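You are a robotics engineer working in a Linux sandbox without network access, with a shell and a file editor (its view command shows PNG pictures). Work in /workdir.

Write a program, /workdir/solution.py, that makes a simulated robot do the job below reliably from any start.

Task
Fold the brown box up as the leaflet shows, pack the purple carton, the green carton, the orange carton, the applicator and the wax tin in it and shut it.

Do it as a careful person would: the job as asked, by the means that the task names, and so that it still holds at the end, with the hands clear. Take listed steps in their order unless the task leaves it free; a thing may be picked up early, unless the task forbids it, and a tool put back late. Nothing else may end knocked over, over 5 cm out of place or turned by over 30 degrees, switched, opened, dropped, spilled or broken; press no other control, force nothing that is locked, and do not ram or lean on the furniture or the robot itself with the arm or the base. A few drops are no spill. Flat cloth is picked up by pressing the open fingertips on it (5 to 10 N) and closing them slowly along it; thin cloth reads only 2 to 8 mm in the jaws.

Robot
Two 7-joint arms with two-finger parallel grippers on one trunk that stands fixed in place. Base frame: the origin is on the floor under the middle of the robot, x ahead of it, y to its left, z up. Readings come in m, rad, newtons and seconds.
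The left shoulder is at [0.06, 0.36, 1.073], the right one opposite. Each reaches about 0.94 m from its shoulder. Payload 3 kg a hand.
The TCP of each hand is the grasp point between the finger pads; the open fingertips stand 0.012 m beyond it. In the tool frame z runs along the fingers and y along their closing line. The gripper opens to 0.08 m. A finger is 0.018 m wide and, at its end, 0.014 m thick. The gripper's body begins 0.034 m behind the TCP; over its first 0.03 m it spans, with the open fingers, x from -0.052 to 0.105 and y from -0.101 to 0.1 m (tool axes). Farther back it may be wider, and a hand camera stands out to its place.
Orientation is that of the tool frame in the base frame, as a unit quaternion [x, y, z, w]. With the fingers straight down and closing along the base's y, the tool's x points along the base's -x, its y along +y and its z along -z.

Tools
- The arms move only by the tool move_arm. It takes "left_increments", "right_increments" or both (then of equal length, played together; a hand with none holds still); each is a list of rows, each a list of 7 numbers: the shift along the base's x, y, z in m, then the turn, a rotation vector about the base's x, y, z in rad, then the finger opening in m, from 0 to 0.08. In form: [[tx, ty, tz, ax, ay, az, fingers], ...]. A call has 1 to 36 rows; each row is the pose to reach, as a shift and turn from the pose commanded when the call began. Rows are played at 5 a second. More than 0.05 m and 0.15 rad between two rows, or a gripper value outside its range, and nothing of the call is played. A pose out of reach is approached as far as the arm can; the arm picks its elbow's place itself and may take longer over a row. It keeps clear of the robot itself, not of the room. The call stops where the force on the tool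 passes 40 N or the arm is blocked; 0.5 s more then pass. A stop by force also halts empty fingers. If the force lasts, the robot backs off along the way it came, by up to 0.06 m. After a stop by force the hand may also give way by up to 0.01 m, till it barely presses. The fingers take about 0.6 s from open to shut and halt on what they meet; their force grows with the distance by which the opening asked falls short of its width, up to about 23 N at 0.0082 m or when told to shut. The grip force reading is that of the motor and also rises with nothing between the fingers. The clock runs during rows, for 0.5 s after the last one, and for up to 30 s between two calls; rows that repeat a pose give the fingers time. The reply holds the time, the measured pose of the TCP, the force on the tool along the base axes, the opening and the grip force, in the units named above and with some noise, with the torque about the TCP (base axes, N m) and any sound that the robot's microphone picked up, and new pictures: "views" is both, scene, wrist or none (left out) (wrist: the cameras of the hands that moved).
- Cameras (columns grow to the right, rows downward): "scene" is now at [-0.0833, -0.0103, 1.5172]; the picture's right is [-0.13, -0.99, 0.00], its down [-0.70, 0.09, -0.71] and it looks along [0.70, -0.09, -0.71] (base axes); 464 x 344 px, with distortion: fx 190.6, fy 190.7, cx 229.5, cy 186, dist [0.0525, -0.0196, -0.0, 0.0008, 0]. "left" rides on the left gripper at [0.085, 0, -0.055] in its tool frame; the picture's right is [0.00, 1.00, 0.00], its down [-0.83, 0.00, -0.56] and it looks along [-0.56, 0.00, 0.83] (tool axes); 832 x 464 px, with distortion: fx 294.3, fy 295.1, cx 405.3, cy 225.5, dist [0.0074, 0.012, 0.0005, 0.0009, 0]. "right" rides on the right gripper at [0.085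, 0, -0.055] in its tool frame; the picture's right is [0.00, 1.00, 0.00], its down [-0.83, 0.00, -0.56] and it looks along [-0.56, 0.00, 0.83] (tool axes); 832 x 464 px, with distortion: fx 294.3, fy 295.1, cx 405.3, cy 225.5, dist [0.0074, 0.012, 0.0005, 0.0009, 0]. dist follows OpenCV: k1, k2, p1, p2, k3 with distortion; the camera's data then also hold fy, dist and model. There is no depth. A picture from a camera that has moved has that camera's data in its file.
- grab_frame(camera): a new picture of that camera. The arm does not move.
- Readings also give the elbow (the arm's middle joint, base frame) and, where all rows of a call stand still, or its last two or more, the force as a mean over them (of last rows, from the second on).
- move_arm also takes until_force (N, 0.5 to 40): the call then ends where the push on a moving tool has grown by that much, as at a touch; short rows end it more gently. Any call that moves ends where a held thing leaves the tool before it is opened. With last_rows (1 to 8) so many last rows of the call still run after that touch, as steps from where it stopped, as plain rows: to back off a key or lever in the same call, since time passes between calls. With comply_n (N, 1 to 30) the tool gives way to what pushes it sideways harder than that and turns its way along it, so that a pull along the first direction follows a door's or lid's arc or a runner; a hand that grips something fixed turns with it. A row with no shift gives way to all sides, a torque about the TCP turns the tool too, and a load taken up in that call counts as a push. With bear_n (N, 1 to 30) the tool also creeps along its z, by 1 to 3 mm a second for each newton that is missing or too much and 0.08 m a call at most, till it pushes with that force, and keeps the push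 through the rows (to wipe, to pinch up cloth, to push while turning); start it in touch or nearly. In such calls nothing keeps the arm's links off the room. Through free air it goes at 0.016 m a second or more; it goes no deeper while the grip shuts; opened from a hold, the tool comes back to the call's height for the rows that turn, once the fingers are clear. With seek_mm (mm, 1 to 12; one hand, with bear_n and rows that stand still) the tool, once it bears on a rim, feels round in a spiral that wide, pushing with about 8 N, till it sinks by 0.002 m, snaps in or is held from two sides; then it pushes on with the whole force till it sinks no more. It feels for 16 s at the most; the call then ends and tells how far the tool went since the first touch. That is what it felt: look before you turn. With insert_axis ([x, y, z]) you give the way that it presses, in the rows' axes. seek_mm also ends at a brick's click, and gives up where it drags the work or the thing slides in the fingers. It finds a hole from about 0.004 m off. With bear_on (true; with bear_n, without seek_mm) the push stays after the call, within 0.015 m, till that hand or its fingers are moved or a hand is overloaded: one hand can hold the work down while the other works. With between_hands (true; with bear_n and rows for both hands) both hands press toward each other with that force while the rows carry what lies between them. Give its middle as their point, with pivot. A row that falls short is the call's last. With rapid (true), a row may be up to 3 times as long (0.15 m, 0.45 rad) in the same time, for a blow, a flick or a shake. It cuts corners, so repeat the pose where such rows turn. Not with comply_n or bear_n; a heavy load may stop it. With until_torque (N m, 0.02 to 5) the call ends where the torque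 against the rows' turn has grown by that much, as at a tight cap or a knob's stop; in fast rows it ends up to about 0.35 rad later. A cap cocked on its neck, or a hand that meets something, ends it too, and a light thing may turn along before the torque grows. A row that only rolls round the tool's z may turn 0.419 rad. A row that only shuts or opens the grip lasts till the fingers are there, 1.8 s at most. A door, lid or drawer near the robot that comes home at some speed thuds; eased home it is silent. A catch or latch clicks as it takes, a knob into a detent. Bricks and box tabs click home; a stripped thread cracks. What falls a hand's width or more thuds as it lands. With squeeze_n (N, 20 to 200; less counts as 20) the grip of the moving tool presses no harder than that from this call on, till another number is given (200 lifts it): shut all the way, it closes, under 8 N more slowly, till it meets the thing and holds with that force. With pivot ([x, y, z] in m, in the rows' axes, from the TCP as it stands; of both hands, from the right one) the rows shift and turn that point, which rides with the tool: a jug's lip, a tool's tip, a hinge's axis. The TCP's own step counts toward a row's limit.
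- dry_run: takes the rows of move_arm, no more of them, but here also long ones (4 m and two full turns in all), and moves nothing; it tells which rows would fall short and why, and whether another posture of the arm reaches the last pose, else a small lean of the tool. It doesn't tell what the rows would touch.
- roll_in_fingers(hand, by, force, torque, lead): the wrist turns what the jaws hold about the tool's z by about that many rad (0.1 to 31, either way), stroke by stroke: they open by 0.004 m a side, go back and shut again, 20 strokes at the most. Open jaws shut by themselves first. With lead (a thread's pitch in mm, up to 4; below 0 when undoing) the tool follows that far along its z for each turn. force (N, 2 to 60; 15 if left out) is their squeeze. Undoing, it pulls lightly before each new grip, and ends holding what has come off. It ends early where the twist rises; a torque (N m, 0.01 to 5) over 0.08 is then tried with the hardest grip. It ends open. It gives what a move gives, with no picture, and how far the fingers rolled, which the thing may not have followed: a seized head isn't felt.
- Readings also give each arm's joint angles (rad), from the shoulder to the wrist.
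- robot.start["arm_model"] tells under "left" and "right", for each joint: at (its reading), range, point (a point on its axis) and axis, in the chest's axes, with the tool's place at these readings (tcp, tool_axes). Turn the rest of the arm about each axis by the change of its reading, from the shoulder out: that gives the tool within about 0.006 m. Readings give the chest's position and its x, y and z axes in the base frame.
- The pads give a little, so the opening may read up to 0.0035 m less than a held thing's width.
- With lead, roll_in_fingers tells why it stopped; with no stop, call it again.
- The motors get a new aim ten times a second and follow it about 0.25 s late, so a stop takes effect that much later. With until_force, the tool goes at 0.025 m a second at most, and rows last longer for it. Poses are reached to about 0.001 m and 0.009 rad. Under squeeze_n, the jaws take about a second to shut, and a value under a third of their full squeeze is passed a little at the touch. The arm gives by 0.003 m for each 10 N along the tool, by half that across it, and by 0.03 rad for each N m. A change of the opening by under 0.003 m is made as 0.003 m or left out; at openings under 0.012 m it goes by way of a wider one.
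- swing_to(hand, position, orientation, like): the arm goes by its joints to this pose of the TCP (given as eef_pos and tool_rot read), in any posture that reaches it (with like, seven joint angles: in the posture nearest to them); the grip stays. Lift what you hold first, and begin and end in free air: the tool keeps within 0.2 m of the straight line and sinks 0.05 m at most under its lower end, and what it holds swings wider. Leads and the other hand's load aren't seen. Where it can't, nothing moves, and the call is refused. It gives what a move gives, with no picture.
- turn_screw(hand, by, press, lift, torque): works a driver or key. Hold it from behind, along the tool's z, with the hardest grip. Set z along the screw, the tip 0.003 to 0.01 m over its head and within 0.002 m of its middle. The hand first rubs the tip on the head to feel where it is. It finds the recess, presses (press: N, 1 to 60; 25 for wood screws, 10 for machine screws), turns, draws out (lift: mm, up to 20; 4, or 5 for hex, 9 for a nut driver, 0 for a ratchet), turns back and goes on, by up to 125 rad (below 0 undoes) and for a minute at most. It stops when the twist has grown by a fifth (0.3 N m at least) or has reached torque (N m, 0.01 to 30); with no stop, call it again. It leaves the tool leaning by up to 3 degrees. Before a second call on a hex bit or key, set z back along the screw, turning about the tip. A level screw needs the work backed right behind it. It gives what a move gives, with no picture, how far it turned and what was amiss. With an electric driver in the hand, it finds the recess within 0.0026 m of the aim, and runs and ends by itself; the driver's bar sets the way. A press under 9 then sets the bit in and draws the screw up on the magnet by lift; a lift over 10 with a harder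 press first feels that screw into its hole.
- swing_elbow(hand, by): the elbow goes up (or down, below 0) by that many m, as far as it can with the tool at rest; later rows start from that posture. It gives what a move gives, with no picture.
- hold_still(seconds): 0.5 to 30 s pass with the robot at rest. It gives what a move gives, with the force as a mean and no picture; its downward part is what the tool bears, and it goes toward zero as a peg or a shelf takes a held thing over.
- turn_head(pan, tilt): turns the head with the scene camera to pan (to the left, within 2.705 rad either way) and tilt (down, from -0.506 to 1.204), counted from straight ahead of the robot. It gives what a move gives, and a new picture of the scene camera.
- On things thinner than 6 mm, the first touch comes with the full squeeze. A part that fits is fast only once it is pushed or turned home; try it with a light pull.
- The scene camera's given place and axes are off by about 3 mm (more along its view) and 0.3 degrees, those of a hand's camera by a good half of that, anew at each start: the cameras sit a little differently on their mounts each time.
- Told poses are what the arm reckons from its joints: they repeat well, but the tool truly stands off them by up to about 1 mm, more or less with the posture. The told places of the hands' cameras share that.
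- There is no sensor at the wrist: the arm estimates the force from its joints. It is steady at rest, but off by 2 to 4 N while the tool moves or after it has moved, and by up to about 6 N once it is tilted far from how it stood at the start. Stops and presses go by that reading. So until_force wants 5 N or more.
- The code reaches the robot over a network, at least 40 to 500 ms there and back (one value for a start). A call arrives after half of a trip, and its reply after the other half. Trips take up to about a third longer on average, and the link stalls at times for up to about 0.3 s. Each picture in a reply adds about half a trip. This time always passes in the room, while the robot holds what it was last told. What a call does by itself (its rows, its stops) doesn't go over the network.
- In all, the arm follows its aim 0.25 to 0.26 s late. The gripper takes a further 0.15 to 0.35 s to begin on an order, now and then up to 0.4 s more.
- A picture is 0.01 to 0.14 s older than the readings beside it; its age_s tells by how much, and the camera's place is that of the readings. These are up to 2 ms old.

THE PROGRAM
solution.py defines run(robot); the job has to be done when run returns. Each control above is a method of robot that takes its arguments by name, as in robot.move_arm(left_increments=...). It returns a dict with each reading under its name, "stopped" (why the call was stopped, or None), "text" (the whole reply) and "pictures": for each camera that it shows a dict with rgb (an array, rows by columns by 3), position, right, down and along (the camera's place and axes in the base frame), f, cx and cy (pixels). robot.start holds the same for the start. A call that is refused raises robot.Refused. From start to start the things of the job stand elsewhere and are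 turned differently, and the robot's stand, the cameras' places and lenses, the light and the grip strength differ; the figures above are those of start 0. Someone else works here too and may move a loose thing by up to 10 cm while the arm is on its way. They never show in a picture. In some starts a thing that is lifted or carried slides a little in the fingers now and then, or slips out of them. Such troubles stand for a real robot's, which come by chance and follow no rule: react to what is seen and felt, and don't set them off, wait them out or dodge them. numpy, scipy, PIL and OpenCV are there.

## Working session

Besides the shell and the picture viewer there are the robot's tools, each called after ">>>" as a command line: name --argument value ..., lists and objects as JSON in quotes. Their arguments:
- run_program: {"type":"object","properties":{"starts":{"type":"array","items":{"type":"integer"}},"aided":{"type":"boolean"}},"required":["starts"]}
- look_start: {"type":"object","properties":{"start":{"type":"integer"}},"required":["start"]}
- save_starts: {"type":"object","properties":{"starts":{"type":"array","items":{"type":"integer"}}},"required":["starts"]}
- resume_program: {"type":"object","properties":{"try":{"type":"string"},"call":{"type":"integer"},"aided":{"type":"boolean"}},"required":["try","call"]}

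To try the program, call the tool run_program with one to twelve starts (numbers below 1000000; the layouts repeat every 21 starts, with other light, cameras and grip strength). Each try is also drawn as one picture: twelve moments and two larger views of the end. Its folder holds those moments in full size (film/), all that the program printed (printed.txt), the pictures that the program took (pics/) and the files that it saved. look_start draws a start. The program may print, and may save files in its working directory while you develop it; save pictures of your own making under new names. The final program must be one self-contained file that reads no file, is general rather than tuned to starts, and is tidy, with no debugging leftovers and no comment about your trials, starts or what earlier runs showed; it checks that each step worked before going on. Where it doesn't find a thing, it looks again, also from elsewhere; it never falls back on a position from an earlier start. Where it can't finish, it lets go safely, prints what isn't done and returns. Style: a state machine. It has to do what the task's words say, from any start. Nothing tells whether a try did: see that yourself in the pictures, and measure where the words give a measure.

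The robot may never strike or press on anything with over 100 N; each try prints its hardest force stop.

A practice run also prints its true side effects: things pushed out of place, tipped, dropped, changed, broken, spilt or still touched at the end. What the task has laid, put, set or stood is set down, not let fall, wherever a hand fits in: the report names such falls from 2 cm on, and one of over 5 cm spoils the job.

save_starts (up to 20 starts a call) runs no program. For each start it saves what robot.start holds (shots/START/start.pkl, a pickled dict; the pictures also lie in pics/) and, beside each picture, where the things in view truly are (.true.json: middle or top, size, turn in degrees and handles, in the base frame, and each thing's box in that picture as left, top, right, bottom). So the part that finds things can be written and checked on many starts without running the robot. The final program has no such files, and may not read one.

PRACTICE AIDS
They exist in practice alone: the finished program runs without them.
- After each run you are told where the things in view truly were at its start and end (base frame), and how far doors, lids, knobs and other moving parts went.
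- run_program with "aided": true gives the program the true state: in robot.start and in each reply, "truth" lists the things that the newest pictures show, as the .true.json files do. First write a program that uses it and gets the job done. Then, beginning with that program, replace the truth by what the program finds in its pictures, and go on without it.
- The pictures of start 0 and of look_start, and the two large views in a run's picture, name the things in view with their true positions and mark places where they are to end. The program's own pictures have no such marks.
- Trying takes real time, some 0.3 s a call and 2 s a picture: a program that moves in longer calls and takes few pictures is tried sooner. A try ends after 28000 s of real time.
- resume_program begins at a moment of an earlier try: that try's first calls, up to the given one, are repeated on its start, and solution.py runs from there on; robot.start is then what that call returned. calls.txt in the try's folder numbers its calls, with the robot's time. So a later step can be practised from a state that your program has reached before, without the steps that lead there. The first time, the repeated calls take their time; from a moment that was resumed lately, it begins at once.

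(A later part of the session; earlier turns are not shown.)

```bash
cd /workdir; ls; ls dev keep tmp | head -100
```

```text
dev
keep
pics
runs
shots
solution.py
start0
tmp
dev:
b.sh
base0.py
base1.py
base2.py
c.py
exp.py
fold1.py
fold2.py
fold3.py
fold4.py
kin.py
lid.py
m.py
pack.py
steps.py
viz.py

keep:
base0.py
base1.py
base2.py
c.py
exp.py
fold1.py
fold2.py
fold3.py
fold4.py
kin.py
lid.py
m.py
pack.py
steps.py
viz.py

tmp:
a.png
all_right.png
all_scene.png
chroma.py
f.py
fit.py
lay.py
room.py
```

```bash
cd /workdir; cat dev/base2.py; cat dev/fold4.py
```

```text
import math
import numpy as np
from scipy.spatial.transform import Rotation as Rot
np.set_printoptions(precision=4, suppress=True, linewidth=160)
HANDS = ('left', 'right')
TIP = 0.012
UP = np.array([0, 0, 1.0])
TABLE = 0.74
D = math.radians
SHOULDER = {'left': np.array([0.06, 0.36, 1.073]), 'right': np.array([0.06, -0.36, 1.073])}
def sind(a): return math.sin(D(a))
def cosd(a): return math.cos(D(a))
def atand(y, x): return math.degrees(math.atan2(y, x))
def wrap(a): return (a + math.pi) % (2 * math.pi) - math.pi
def unit(v):
    v = np.asarray(v, float); return v / np.linalg.norm(v)
def R_axes(z, x=None, y=None):
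    z = unit(z)
    if x is not None:
        y = unit(np.cross(z, x)); x = np.cross(y, z)
    else:
        x = unit(np.cross(y, z)); y = np.cross(z, x)
    return Rot.from_matrix(np.column_stack([x, y, z]))
def stretch(h, tip, R):
    z = R.apply([0, 0, 1]); d = tip - 0.219 * z - SHOULDER[h]
    a = d @ z
    return math.hypot(a, np.linalg.norm(d - a * z) - 0.088)
def extra(rep):
    t = rep['text'].split('head pan')[1].split('\n', 1)
    return t[1][:300] if len(t) > 1 else ''
KNOWN = ('time_s', 'left', 'right', 'chest', 'head pan', 'stopped', 'text', 'pictures', 'truth')
def odd(rep):
    k = [(k, rep[k]) for k in rep if not k.startswith(KNOWN)]
    t = [l[:160] for l in rep['text'].split('\n') if any(w in l.lower() for w in ('sound', 'click', 'heard', 'thud'))]
    if k or t: print('  ODD', k, t)
def yaw_of(h, R):
    """hand's turn about the vertical, unwrapped to the wrist's range"""
    x = R.apply([-1, 0, 0]); z = R.apply([0, 0, 1])
    ax = np.cross(z, -UP); s = np.linalg.norm(ax)
    if s > 1e-6: x = Rot.from_rotvec(ax / s * math.atan2(s, -z[2])).apply(x)
    a = math.atan2(x[1], x[0]); mid = -1.45 if h == 'left' else 1.3
    return mid + wrap(a - mid)

class Arms:
    def __init__(self, robot):
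        self.r = robot
        self.last = robot.start
        self.pose = {}
        self.open = {h: float(np.clip(robot.start[h + '_opening'], 0, 0.08)) for h in HANDS}
        for h in HANDS: self.sync(h)
    def meas(self, h):
        return np.array(self.last[h + '_eef_pos']), Rot.from_quat(self.last[h + '_tool_rot'])
    def tip(self, h):
        p, R = self.meas(h); return p + R.apply([0, 0, TIP])
    def aim(self, h):
        p, R = self.pose[h]; return p + R.apply([0, 0, TIP]), R
    def force(self, h): return np.array(self.last[h + '_force'])
    def gap(self, h): return 1000 * self.last[h + '_opening']
    def grip(self, h): return self.last[h + '_gripper_force']
    def sync(self, h): self.pose[h] = self.meas(h)
    def dense(self, h, way, step, turn=0.13):
        t0, R0 = self.aim(h); g = self.open[h]
        out = []
        for w in way:
            t, R = np.array(w[0], float), w[1]
            if len(w) > 2 and w[2] is not None: g = w[2]
            if stretch(h, t, R) > 0.716: print('  far', h, t, round(stretch(h, t, R), 3))
            y0, y1 = yaw_of(h, R0), yaw_of(h, R)
            L0, L1 = R0 * Rot.from_euler('z', y0), R * Rot.from_euler('z', y1)
            rv = (L1 * L0.inv()).as_rotvec()
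            n = max(1, int(math.ceil(max(np.linalg.norm(t - t0) / step, (np.linalg.norm(rv) + abs(y1 - y0)) / turn) - 1e-6)))
            for i in range(1, n + 1):
                Ri = Rot.from_rotvec(rv * i / n) * L0 * Rot.from_euler('z', -(y0 + (y1 - y0) * i / n))
                out.append((t0 + (t - t0) * i / n - Ri.apply([0, 0, TIP]), Ri, g))
            t0, R0 = t, R
        return out
    def play(self, ways, step=0.04, views='none', **kw):
        P = {h: self.dense(h, w, step) for h, w in ways.items()}
        n = max(len(d) for d in P.values())
        for h in P: P[h] += [P[h][-1]] * (n - len(P[h]))
        k = 0
        while k < n:
            m = k + 1
            while m < min(n, k + 36) and all((P[h][m][1] * self.pose[h][1].inv()).magnitude() < 2.8 for h in P): m += 1
            args = {}
            for h, d in P.items():
                p0, R0 = self.pose[h]
                args[h + '_increments'] = [[float(v) for v in (*(p - p0), *(R * R0.inv()).as_rotvec(), g)] for p, R, g in d[k:m]]
            rep = self.last = self.r.move_arm(**args, views=views if m == n else 'none', **kw)
            ok = not rep['stopped']; odd(rep)
            if not ok and 'held thing' in rep['stopped']:
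                print('  (', rep['stopped'][11:200], ')')
                for h, d in P.items(): self.sync(h)
                k = min(n - 1, k + int(rep['stopped'].split()[3].strip(':')) - 1); continue
            for h, d in P.items():
                p, R, g = d[m - 1]
                self.pose[h] = (p, R); self.open[h] = g
                if rep['stopped'] or 'bear_n' in kw: self.sync(h)
                else:
                    pm, Rm = self.meas(h)
                    e = np.linalg.norm(p - pm); a = (R * Rm.inv()).magnitude()
                    if e > 0.005 + 0.0007 * np.linalg.norm(self.force(h)) or a > 0.08:
                        print('  short', h, round(e, 4), round(a, 3), extra(rep)); self.sync(h); ok = False
            if not ok:
                if rep['stopped'] and 'as much as was asked' not in rep['stopped']: print('  STOP', rep['stopped'][:70])
                return False
            k = m
        return True
    def go(self, h, tip, R, g=None, **kw):
        return self.play({h: [(tip, R, g)]}, **kw)
    def shift(self, h, d, g=None, **kw):
        t, R = self.aim(h)
        return self.go(h, t + np.array(d), R, g, **kw)
    def rel(self, h, rows, views='none', **kw):
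        self.last = self.r.move_arm(**{h + '_increments': [[float(v) for v in r] for r in rows]}, views=views, **kw); self.sync(h); self.open[h] = rows[-1][6]
        if self.last['stopped'] and 'as was asked' not in self.last['stopped']: print('  STOP', self.last['stopped'][:70])
        return not self.last['stopped']
    def over(self, h, tip, R, z=0.88):
        """waypoints up, across and down"""
        t, R0 = self.aim(h); z = max(z, tip[2])
        way = [([t[0], t[1], z], R0)] if t[2] < z - 0.005 else []
        return way + [([tip[0], tip[1], max(z, tip[2])], R), (tip, R)]
    def travel(self, h, tip, R, g=None, z=0.88, **kw):
        self.sync(h)
        way = self.over(h, tip, R, z)
        way[-2] = (*way[-2], g)
        return self.play({h: way}, **kw)

class Frame:
    def __init__(self, c, yaw):
        self.o = np.array([c[0], c[1], TABLE]); self.R = Rot.from_euler('z', yaw); self.yaw = yaw
    def p(self, x, y, z): return self.o + self.R.apply([x / 1000, y / 1000, z / 1000])
    def v(self, x, y, z): return self.R.apply([x, y, z])
    def inv(self, p): return (self.R.inv().apply(np.array(p) - self.o) * 1000).round(1)
class Hinge:
    def __init__(self, B, o, u, xdir):
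        self.o = B.p(*o); self.u = B.v(*u); self.xdir = B.v(*xdir)
    def p(self, a, b): return self.o + (self.u * a + UP * b) / 1000
    def R(self, psi): return R_axes(sind(psi) * self.u - cosd(psi) * UP, x=self.xdir)
    def inv(self, p): return np.array([(p - self.o) @ self.u, (p - self.o) @ UP]) * 1000

SHORT = {'right side': 'RS', 'left side': 'LS', 'right front ear': 'RFE', 'right back ear': 'RBE', 'left front ear': 'LFE', 'left back ear': 'LBE', 'front wall': 'FW', 'wall top': 'WT', 'inner wall': 'IW', 'back wall': 'BW', 'lid': 'LID', 'lid flap': 'FL', 'right lid wing': 'RW', 'left lid wing': 'LW'}
import collections
ANG = collections.defaultdict(float)
THINGS = {}
def truth(rep, tag=None, only=None):
    T = {t['name']: t for t in rep.get('truth', [])}
    THINGS.update(T)
    now = {SHORT[n[10:]]: t['now'] for n, t in sorted(T.items()) if n[10:] in SHORT}
    ANG.update(now)
    b = T.get('brown box')
    if tag is not None:
        print(tag, ' '.join(f'{k}={v:.0f}' for k, v in now.items() if (abs(v) > 1.5 if only is None else k in only.split())), (*b['centre'][:2], b['yaw'], b['tilt']) if b else None, f"t={rep.get('time_s', 0):.0f}")
    return T
def frame_of(T):
    b = T['brown box']
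    return Frame(b['centre'], math.radians(b['yaw']))

class Job:
    def __init__(self, robot):
        self.r = robot; self.A = Arms(robot)
        T = truth(robot.start)
        self.B = frame_of(T) if 'brown box' in T else None
    def see(self, tag=None, only=None, cam='scene'):
        rep = self.r.grab_frame(camera=cam)
        T = truth(rep, tag, only)
        if 'brown box' in T: self.B = frame_of(T)
        return T
    def seen(self, tag=None, only=None):
        T = truth(self.A.last, tag, only)
        if 'brown box' in T: self.B = frame_of(T)
        return T

HINGES = {'RS': ((101.5, 0, 0), (1, 0, 0), (0, 1, 0), 53), 'LS': ((-101.5, 0, 0), (-1, 0, 0), (0, 1, 0), 53),
          'RW': ((97, 255, 0), (1, 0, 0), (0, 1, 0), 45), 'LW': ((-97, 255, 0), (-1, 0, 0), (0, 1, 0), 45),
          'FL': ((0, 317, 0), (0, 1, 0), (1, 0, 0), 45), 'IW': ((0, -144.5, 0), (0, -1, 0), (1, 0, 0), 58.5)}
def angle(part):
    return ANG['IW'] + ANG['WT'] if part == 'IW' else ANG[part]
def foot(H, d, psi, g, z=3):
    """pose with the inner finger standing d inside the crease"""
    k = g / 2 + 9
    return H.p(-d + k * cosd(psi), z + k * sind(psi)), H.R(psi)
def rows_from(ref, poses):
    t0, R0 = ref; p0 = t0 - R0.apply([0, 0, TIP])
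    return [[*(t - R.apply([0, 0, TIP]) - p0), *(R * R0.inv()).as_rotvec(), g / 1000] for t, R, g in poses]
def edge_en(L, d, th, psi):
    a = d + L * cosd(th) + 1.5 * sind(th); b = L * sind(th) - 1.5 * cosd(th) - 1.5
    return a * cosd(psi) + b * sind(psi), -a * sind(psi) + b * cosd(psi)
def jaw(L, d, th, psi):
    if th < 90 + psi: return edge_en(L, d, th, psi)[0] - 9
    return (d * sind(th) + 1.5 + 1.5 * cosd(th)) / sind(th - psi) - 9
def max_roll(g):
    w = 103 - g / 2 - 9
    return math.degrees(math.acos(4 / math.hypot(46, w)) - math.atan2(w, 46))
def roll_of(A, h, H):
    return math.degrees(math.asin(A.meas(h)[1].apply([0, 0, 1]) @ H.u))
def state(J, h, H, table=0):
    A = J.A; p = roll_of(A, h, H); t = H.inv(A.tip(h)); g = A.gap(h); f = A.force(h)
    return f'psi {p:.1f} a {t[0] - (g / 2 + 9) * cosd(p):.1f} zB {t[1] + g / 2 * sind(p) - table:.1f} F {f @ H.u:.0f},{f[2]:.0f} g {g:.1f} gf {A.grip(h):.0f}'
def seat(J, H, L, h, n, dz=0.0, push=1.0, d=26):
    """inner finger pressing the sheet, outer finger on the table against the panel's edge"""
    A = J.A; g = L + d - 9; psi = -math.degrees(3.9 / (g + 9))
    A.travel(h, *foot(H, d - 5, psi, g, 10), g / 1000, z=J.zt)
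    A.go(h, *foot(H, d - 5, psi, g, 0), step=0.001, until_force=5)
    table = H.inv(A.tip(h))[1] + (g / 2 + 9) * sind(roll_of(A, h, H))
    A.shift(h, -H.u * 0.007 + UP * 0.0006, step=0.002)
    ahead = H.u[0]
    m = 7
    poses = []
    for i in range(1, m + 2):
        s = min(1, i / m)
        poses.append((*foot(H, s * push, psi + s * (0.6 + n * 0.07 - 0.5 * ahead), g, 3 - (1.2 + 0.45 * n) * s), g))
    rows = rows_from(foot(H, 0, psi, g), poses)
    for i, r in enumerate(rows): r[0] -= 0.0001 * n * min(1, (i + 1) / m)
    if not A.rel(h, rows): return None
    for i in range(3):
        p = roll_of(A, h, H); zb = H.inv(A.tip(h))[1] + g / 2 * sind(p) - table - dz
        if J.verbose: print('    seat', state(J, h, H, table))
        lack = n - A.force(h)[2]
        if abs(zb) < 0.2 and abs(lack) < 4: break
        turn = -math.degrees(zb / (g + 9))
        if not A.rel(h, rows_from(foot(H, 0, p, g), [(*foot(H, 0, p + turn * s, g, 3 - 0.4 * lack * s), g) for s in (0.33, 0.67, 1)])): return None
    return table
def squeeze(J, H, h, psi, first=4.6, want=5.5):
    """closes on the edge in steps till the jaws carry a load"""
    A = J.A; e = H.u * cosd(psi) + UP * sind(psi); ga = A.open[h] * 1000
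    for i in range(3):
        ga -= first if i == 0 else 3.1
        if not A.rel(h, [[*(-e * 0.0005), 0, 0, 0, ga / 1000]] * 3): return None
        if A.grip(h) > want: break
    return ga
def leave(J, H, h):
    A = J.A; A.sync(h)
    up = min(0.011, 0.003 + 0.0004 * max(A.force(h)[2], 0))
    z = A.tip(h)[2] + 0.003
    for i in range(3):
        if A.rel(h, [[0, 0, v, 0, 0, 0, A.open[h]] for v in (up / 2, up)]) or A.tip(h)[2] > z: break
    t, R = A.aim(h); e = R.apply([0, 1, 0]); e *= np.sign(e @ H.u); g0 = A.gap(h) / 1000
    way = [(t + e * (g - g0) / 2, R, g) for g in np.linspace(g0, 0.08, 2 + int((0.08 - g0) / 0.01))[1:]]
    t = way[-1][0] - R.apply([0, 0, 0.03])
    if not A.play({h: way + [(t, R), (t + UP * 0.05, H.R(0))]}, views='wrist'):
        A.play({h: [(*way[-1][:2], 0.08), (t, R), (t + UP * 0.05, H.R(0))]}, views='wrist')
    A.sync(h)
def lift1(J, H, L, part, h='right'):
    A = J.A; d = 9
    if seat(J, H, L, h, 19, 0.1, d=d) is not None:
        ga = squeeze(J, H, h, 0, 4.8, 6)
        if ga is not None:
            g = A.gap(h)
            A.rel(h, rows_from(foot(H, 0, 0, g), [(*foot(H, p / 20 * d / 26, p, g - min(3, p / 10) * d / 26), ga) for p in np.linspace(1.25, max_roll(g) + 3.5, 14)]), views='wrist')
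            truth(A.last); print(f'  l1 {part} th {angle(part):.0f}', state(J, h, H))
    leave(J, H, h)
def stand(J, H, d, psi, h, n):
    """inner finger of the open hand pressing the sheet d inside the crease"""
    A = J.A
    t, R = foot(H, d - 4, psi, 80, 4.8)
    back = -R.apply([0, 0, 1])
    A.sync(h)
    A.play({h: A.over(h, t + back * 0.035, R, J.zt) + [(t + back * 0.006, R, 0.08)]})
    A.sync(h)
    A.play({h: [(t, R), foot(H, d + 1.5, psi, 80, 4.8)]}, step=0.002)
    z = H.inv(A.tip(h))[1] - 49 * sind(roll_of(A, h, H))
    m = 8; poses = []
    for i in range(1, m + 2):
        s = min(1, i / m)
        poses.append((*foot(H, s, psi + s * (n * 0.07 - 0.5 * H.u[0]), 80, z - (z - 3 + 0.45 * n) * s), 80))
    rows = rows_from(foot(H, 0, psi, 80, z), poses)
    for i, r in enumerate(rows): r[0] -= 0.0001 * n * min(1, (i + 1) / m)
    if not A.rel(h, rows): return False
    for i in range(2):
        lack = n - A.force(h)[2]
        if J.verbose: print('    stand', state(J, h, H))
        if abs(lack) < 3: break
        if not A.rel(h, [[0, 0, -0.0004 * lack * s, 0, 0, 0, 0.08] for s in (0.33, 0.67, 1)]): return False
    return True
def plan_pass(L, s, top, free=False):
    for psi0 in np.arange(-20 if free else -1 if s < 9 else 0.5, 26):
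        d = 89 / cosd(psi0) - (L * cosd(s) + 1.5 * sind(s)) - (L * sind(s) - 3) * math.tan(D(psi0))
        n0 = edge_en(L, d, s, psi0)[1]
        if n0 < 23: break
    ga = 76.9 if free else 74 if s < 9 else 75.4 if s < 22 else 76.9
    rows = [(psi0, 79, ga)] * 3; th = s; psi = psi0; g = 80
    while psi + 2.5 < max_roll(g) - 1 and th < top:
        psi += 2.5
        while edge_en(L, d, th, psi)[1] < n0 and th < 90 + psi: th += 0.25
        g = jaw(L, d, th, psi)
        if g - 3 <= ga - 3.05: ga = g - 3
        rows.append((psi, g - 1, ga))
    if n0 > 18:
        while th < min(top, 90 + psi + 14) and g > 17:
            g -= 3.05; psi = min(psi, max_roll(g - 2))
            while jaw(L, d, th, psi) > g and th < top: th += 0.25
            rows.append((psi, g - 1, g - 3))
        r = (g + 9) * sind(psi) / sind(th)
        while th < top:
            th = min(top, th + 5)
            a, b = d + r * cosd(th) + 1.5 * sind(th), r * sind(th) - 1.5 * cosd(th) - 1.5
            psi = atand(b, a); ga = rows[-1][2]; g = math.hypot(a, b) - 9
            rows.append((psi, g, g - 2 if g - 2 <= ga - 3.05 else ga))
    return d, psi0, n0, th, rows
def lift2(J, H, L, s, top, part, h='right', n=20, free=False):
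    A = J.A
    d, psi0, n0, th, rows = plan_pass(L, s, top, free)
    if stand(J, H, d, psi0, h, n):
        ref = foot(H, 0, psi0, 80); ok = True
        while rows and ok:
            poses = [(*foot(H, 0, p, ge), ga) for p, ge, ga in rows[:36]]; rows = rows[36:]
            ok = A.rel(h, rows_from(ref, poses), views='none' if rows else 'wrist'); ref = poses[-1][:2]
        truth(A.last); print(f'  l2 {part} d={d:.0f} n={n0:.0f} plan {th:.0f} th {angle(part):.0f}', state(J, h, H))
    leave(J, H, h)
def raise_panel(J, part, want, top=145, h='right', free=False):
    for i in range(7):
        o, u, x, L = HINGES[part]; H = Hinge(J.B, o, u, x); s = angle(part)
        if s >= want: return True
        if s < 3.8 and not free: lift1(J, H, L, part, h)
        else: lift2(J, H, L, s, top, part, h, free=free)
        J.seen('rel', part + (' WT FW' if part == 'IW' else ''))
    raise RuntimeError('panel not raised')
def carry(J, G, wall='RS', h='right'):
    """slides the box by one of its raised walls"""
    A, B = J.A, J.B; s = angle(wall); o, u, x, L = HINGES[wall]
    def pose(F, r):
        H = Hinge(F, o, u, x); return H.p(r * cosd(s), 1.5 + r * sind(s)), H.R(s - 90)
    A.sync(h)
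    A.play({h: A.over(h, *pose(B, 75), J.zt) + [(*pose(B, 70), 0.03), pose(B, 33)]}, step=0.015)
    A.shift(h, [0, 0, 0], 0.0)
    A.go(h, *pose(G, 33), step=0.012)
    A.shift(h, [0, 0, 0], 0.03)
    t, R = pose(G, 80)
    A.play({h: [(t, R), (t + UP * 0.05, R, 0.08)]}, step=0.02, views='wrist'); J.seen('carry')
def flatten(J, part, top, h='right', r=40, n=18, split=1):
    """the outer fingertip pushes a standing panel over and down while the inner finger holds the sheet"""
    A = J.A; o, u, x, L = HINGES[part]; H = Hinge(J.B, o, u, x); s = angle(part)
    for psi0 in np.arange(24, 0, -1.0):
        d = 89 / cosd(psi0) - (L * cosd(s) + 1.5 * sind(s)) - (L * sind(s) - 3) * math.tan(D(psi0))
        if edge_en(L, d, s, psi0)[1] > 20: break
    rows = []; g = 80; psi = psi0; th = s
    while th < 90 + psi:
        g -= 3.05; psi = min(psi + 2, max_roll(g - 2) - 1)
        while jaw(L, d, th, psi) > g and th < top: th += 0.25
        rows.append((psi, g - 1, g - 2))
    r = (g + 9) * sind(psi) / sind(th); ga = rows[-1][2]; k = len(rows)
    while th < top:
        th = min(top, th + 4)
        a, b = d + r * cosd(th) + 1.5 * sind(th), r * sind(th) - 1.5 * cosd(th) - 1.5
        psi = atand(b, a); g = math.hypot(a, b) - 9
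        if g - 2 <= ga - 3.05: ga = g - 2
        rows.append((psi, g, ga))
    print(f'  flatten d={d:.0f} psi0={psi0} r={r:.0f} rows {k}/{len(rows)}')
    if stand(J, H, d, psi0, h, n):
        ref = foot(H, 0, psi0, 80)
        cuts = [0] + [len(rows) - 2 * i for i in range(split - 1, 0, -1)] + [len(rows)]
        for a, b in zip(cuts, cuts[1:]):
            poses = [(*foot(H, 0, p, ge), ga) for p, ge, ga in rows[a:b]]
            ok = A.rel(h, rows_from(ref, poses), views='wrist'); ref = poses[-1][:2]
            truth(A.last); print(f'  fl {part} th {angle(part):.0f} ears {ANG["RFE"]:.0f} {ANG["LFE"]:.0f}', state(J, h, H))
            if not ok: break
    leave(J, H, h); J.seen('rel', part + ' RFE RBE LFE LBE')
```

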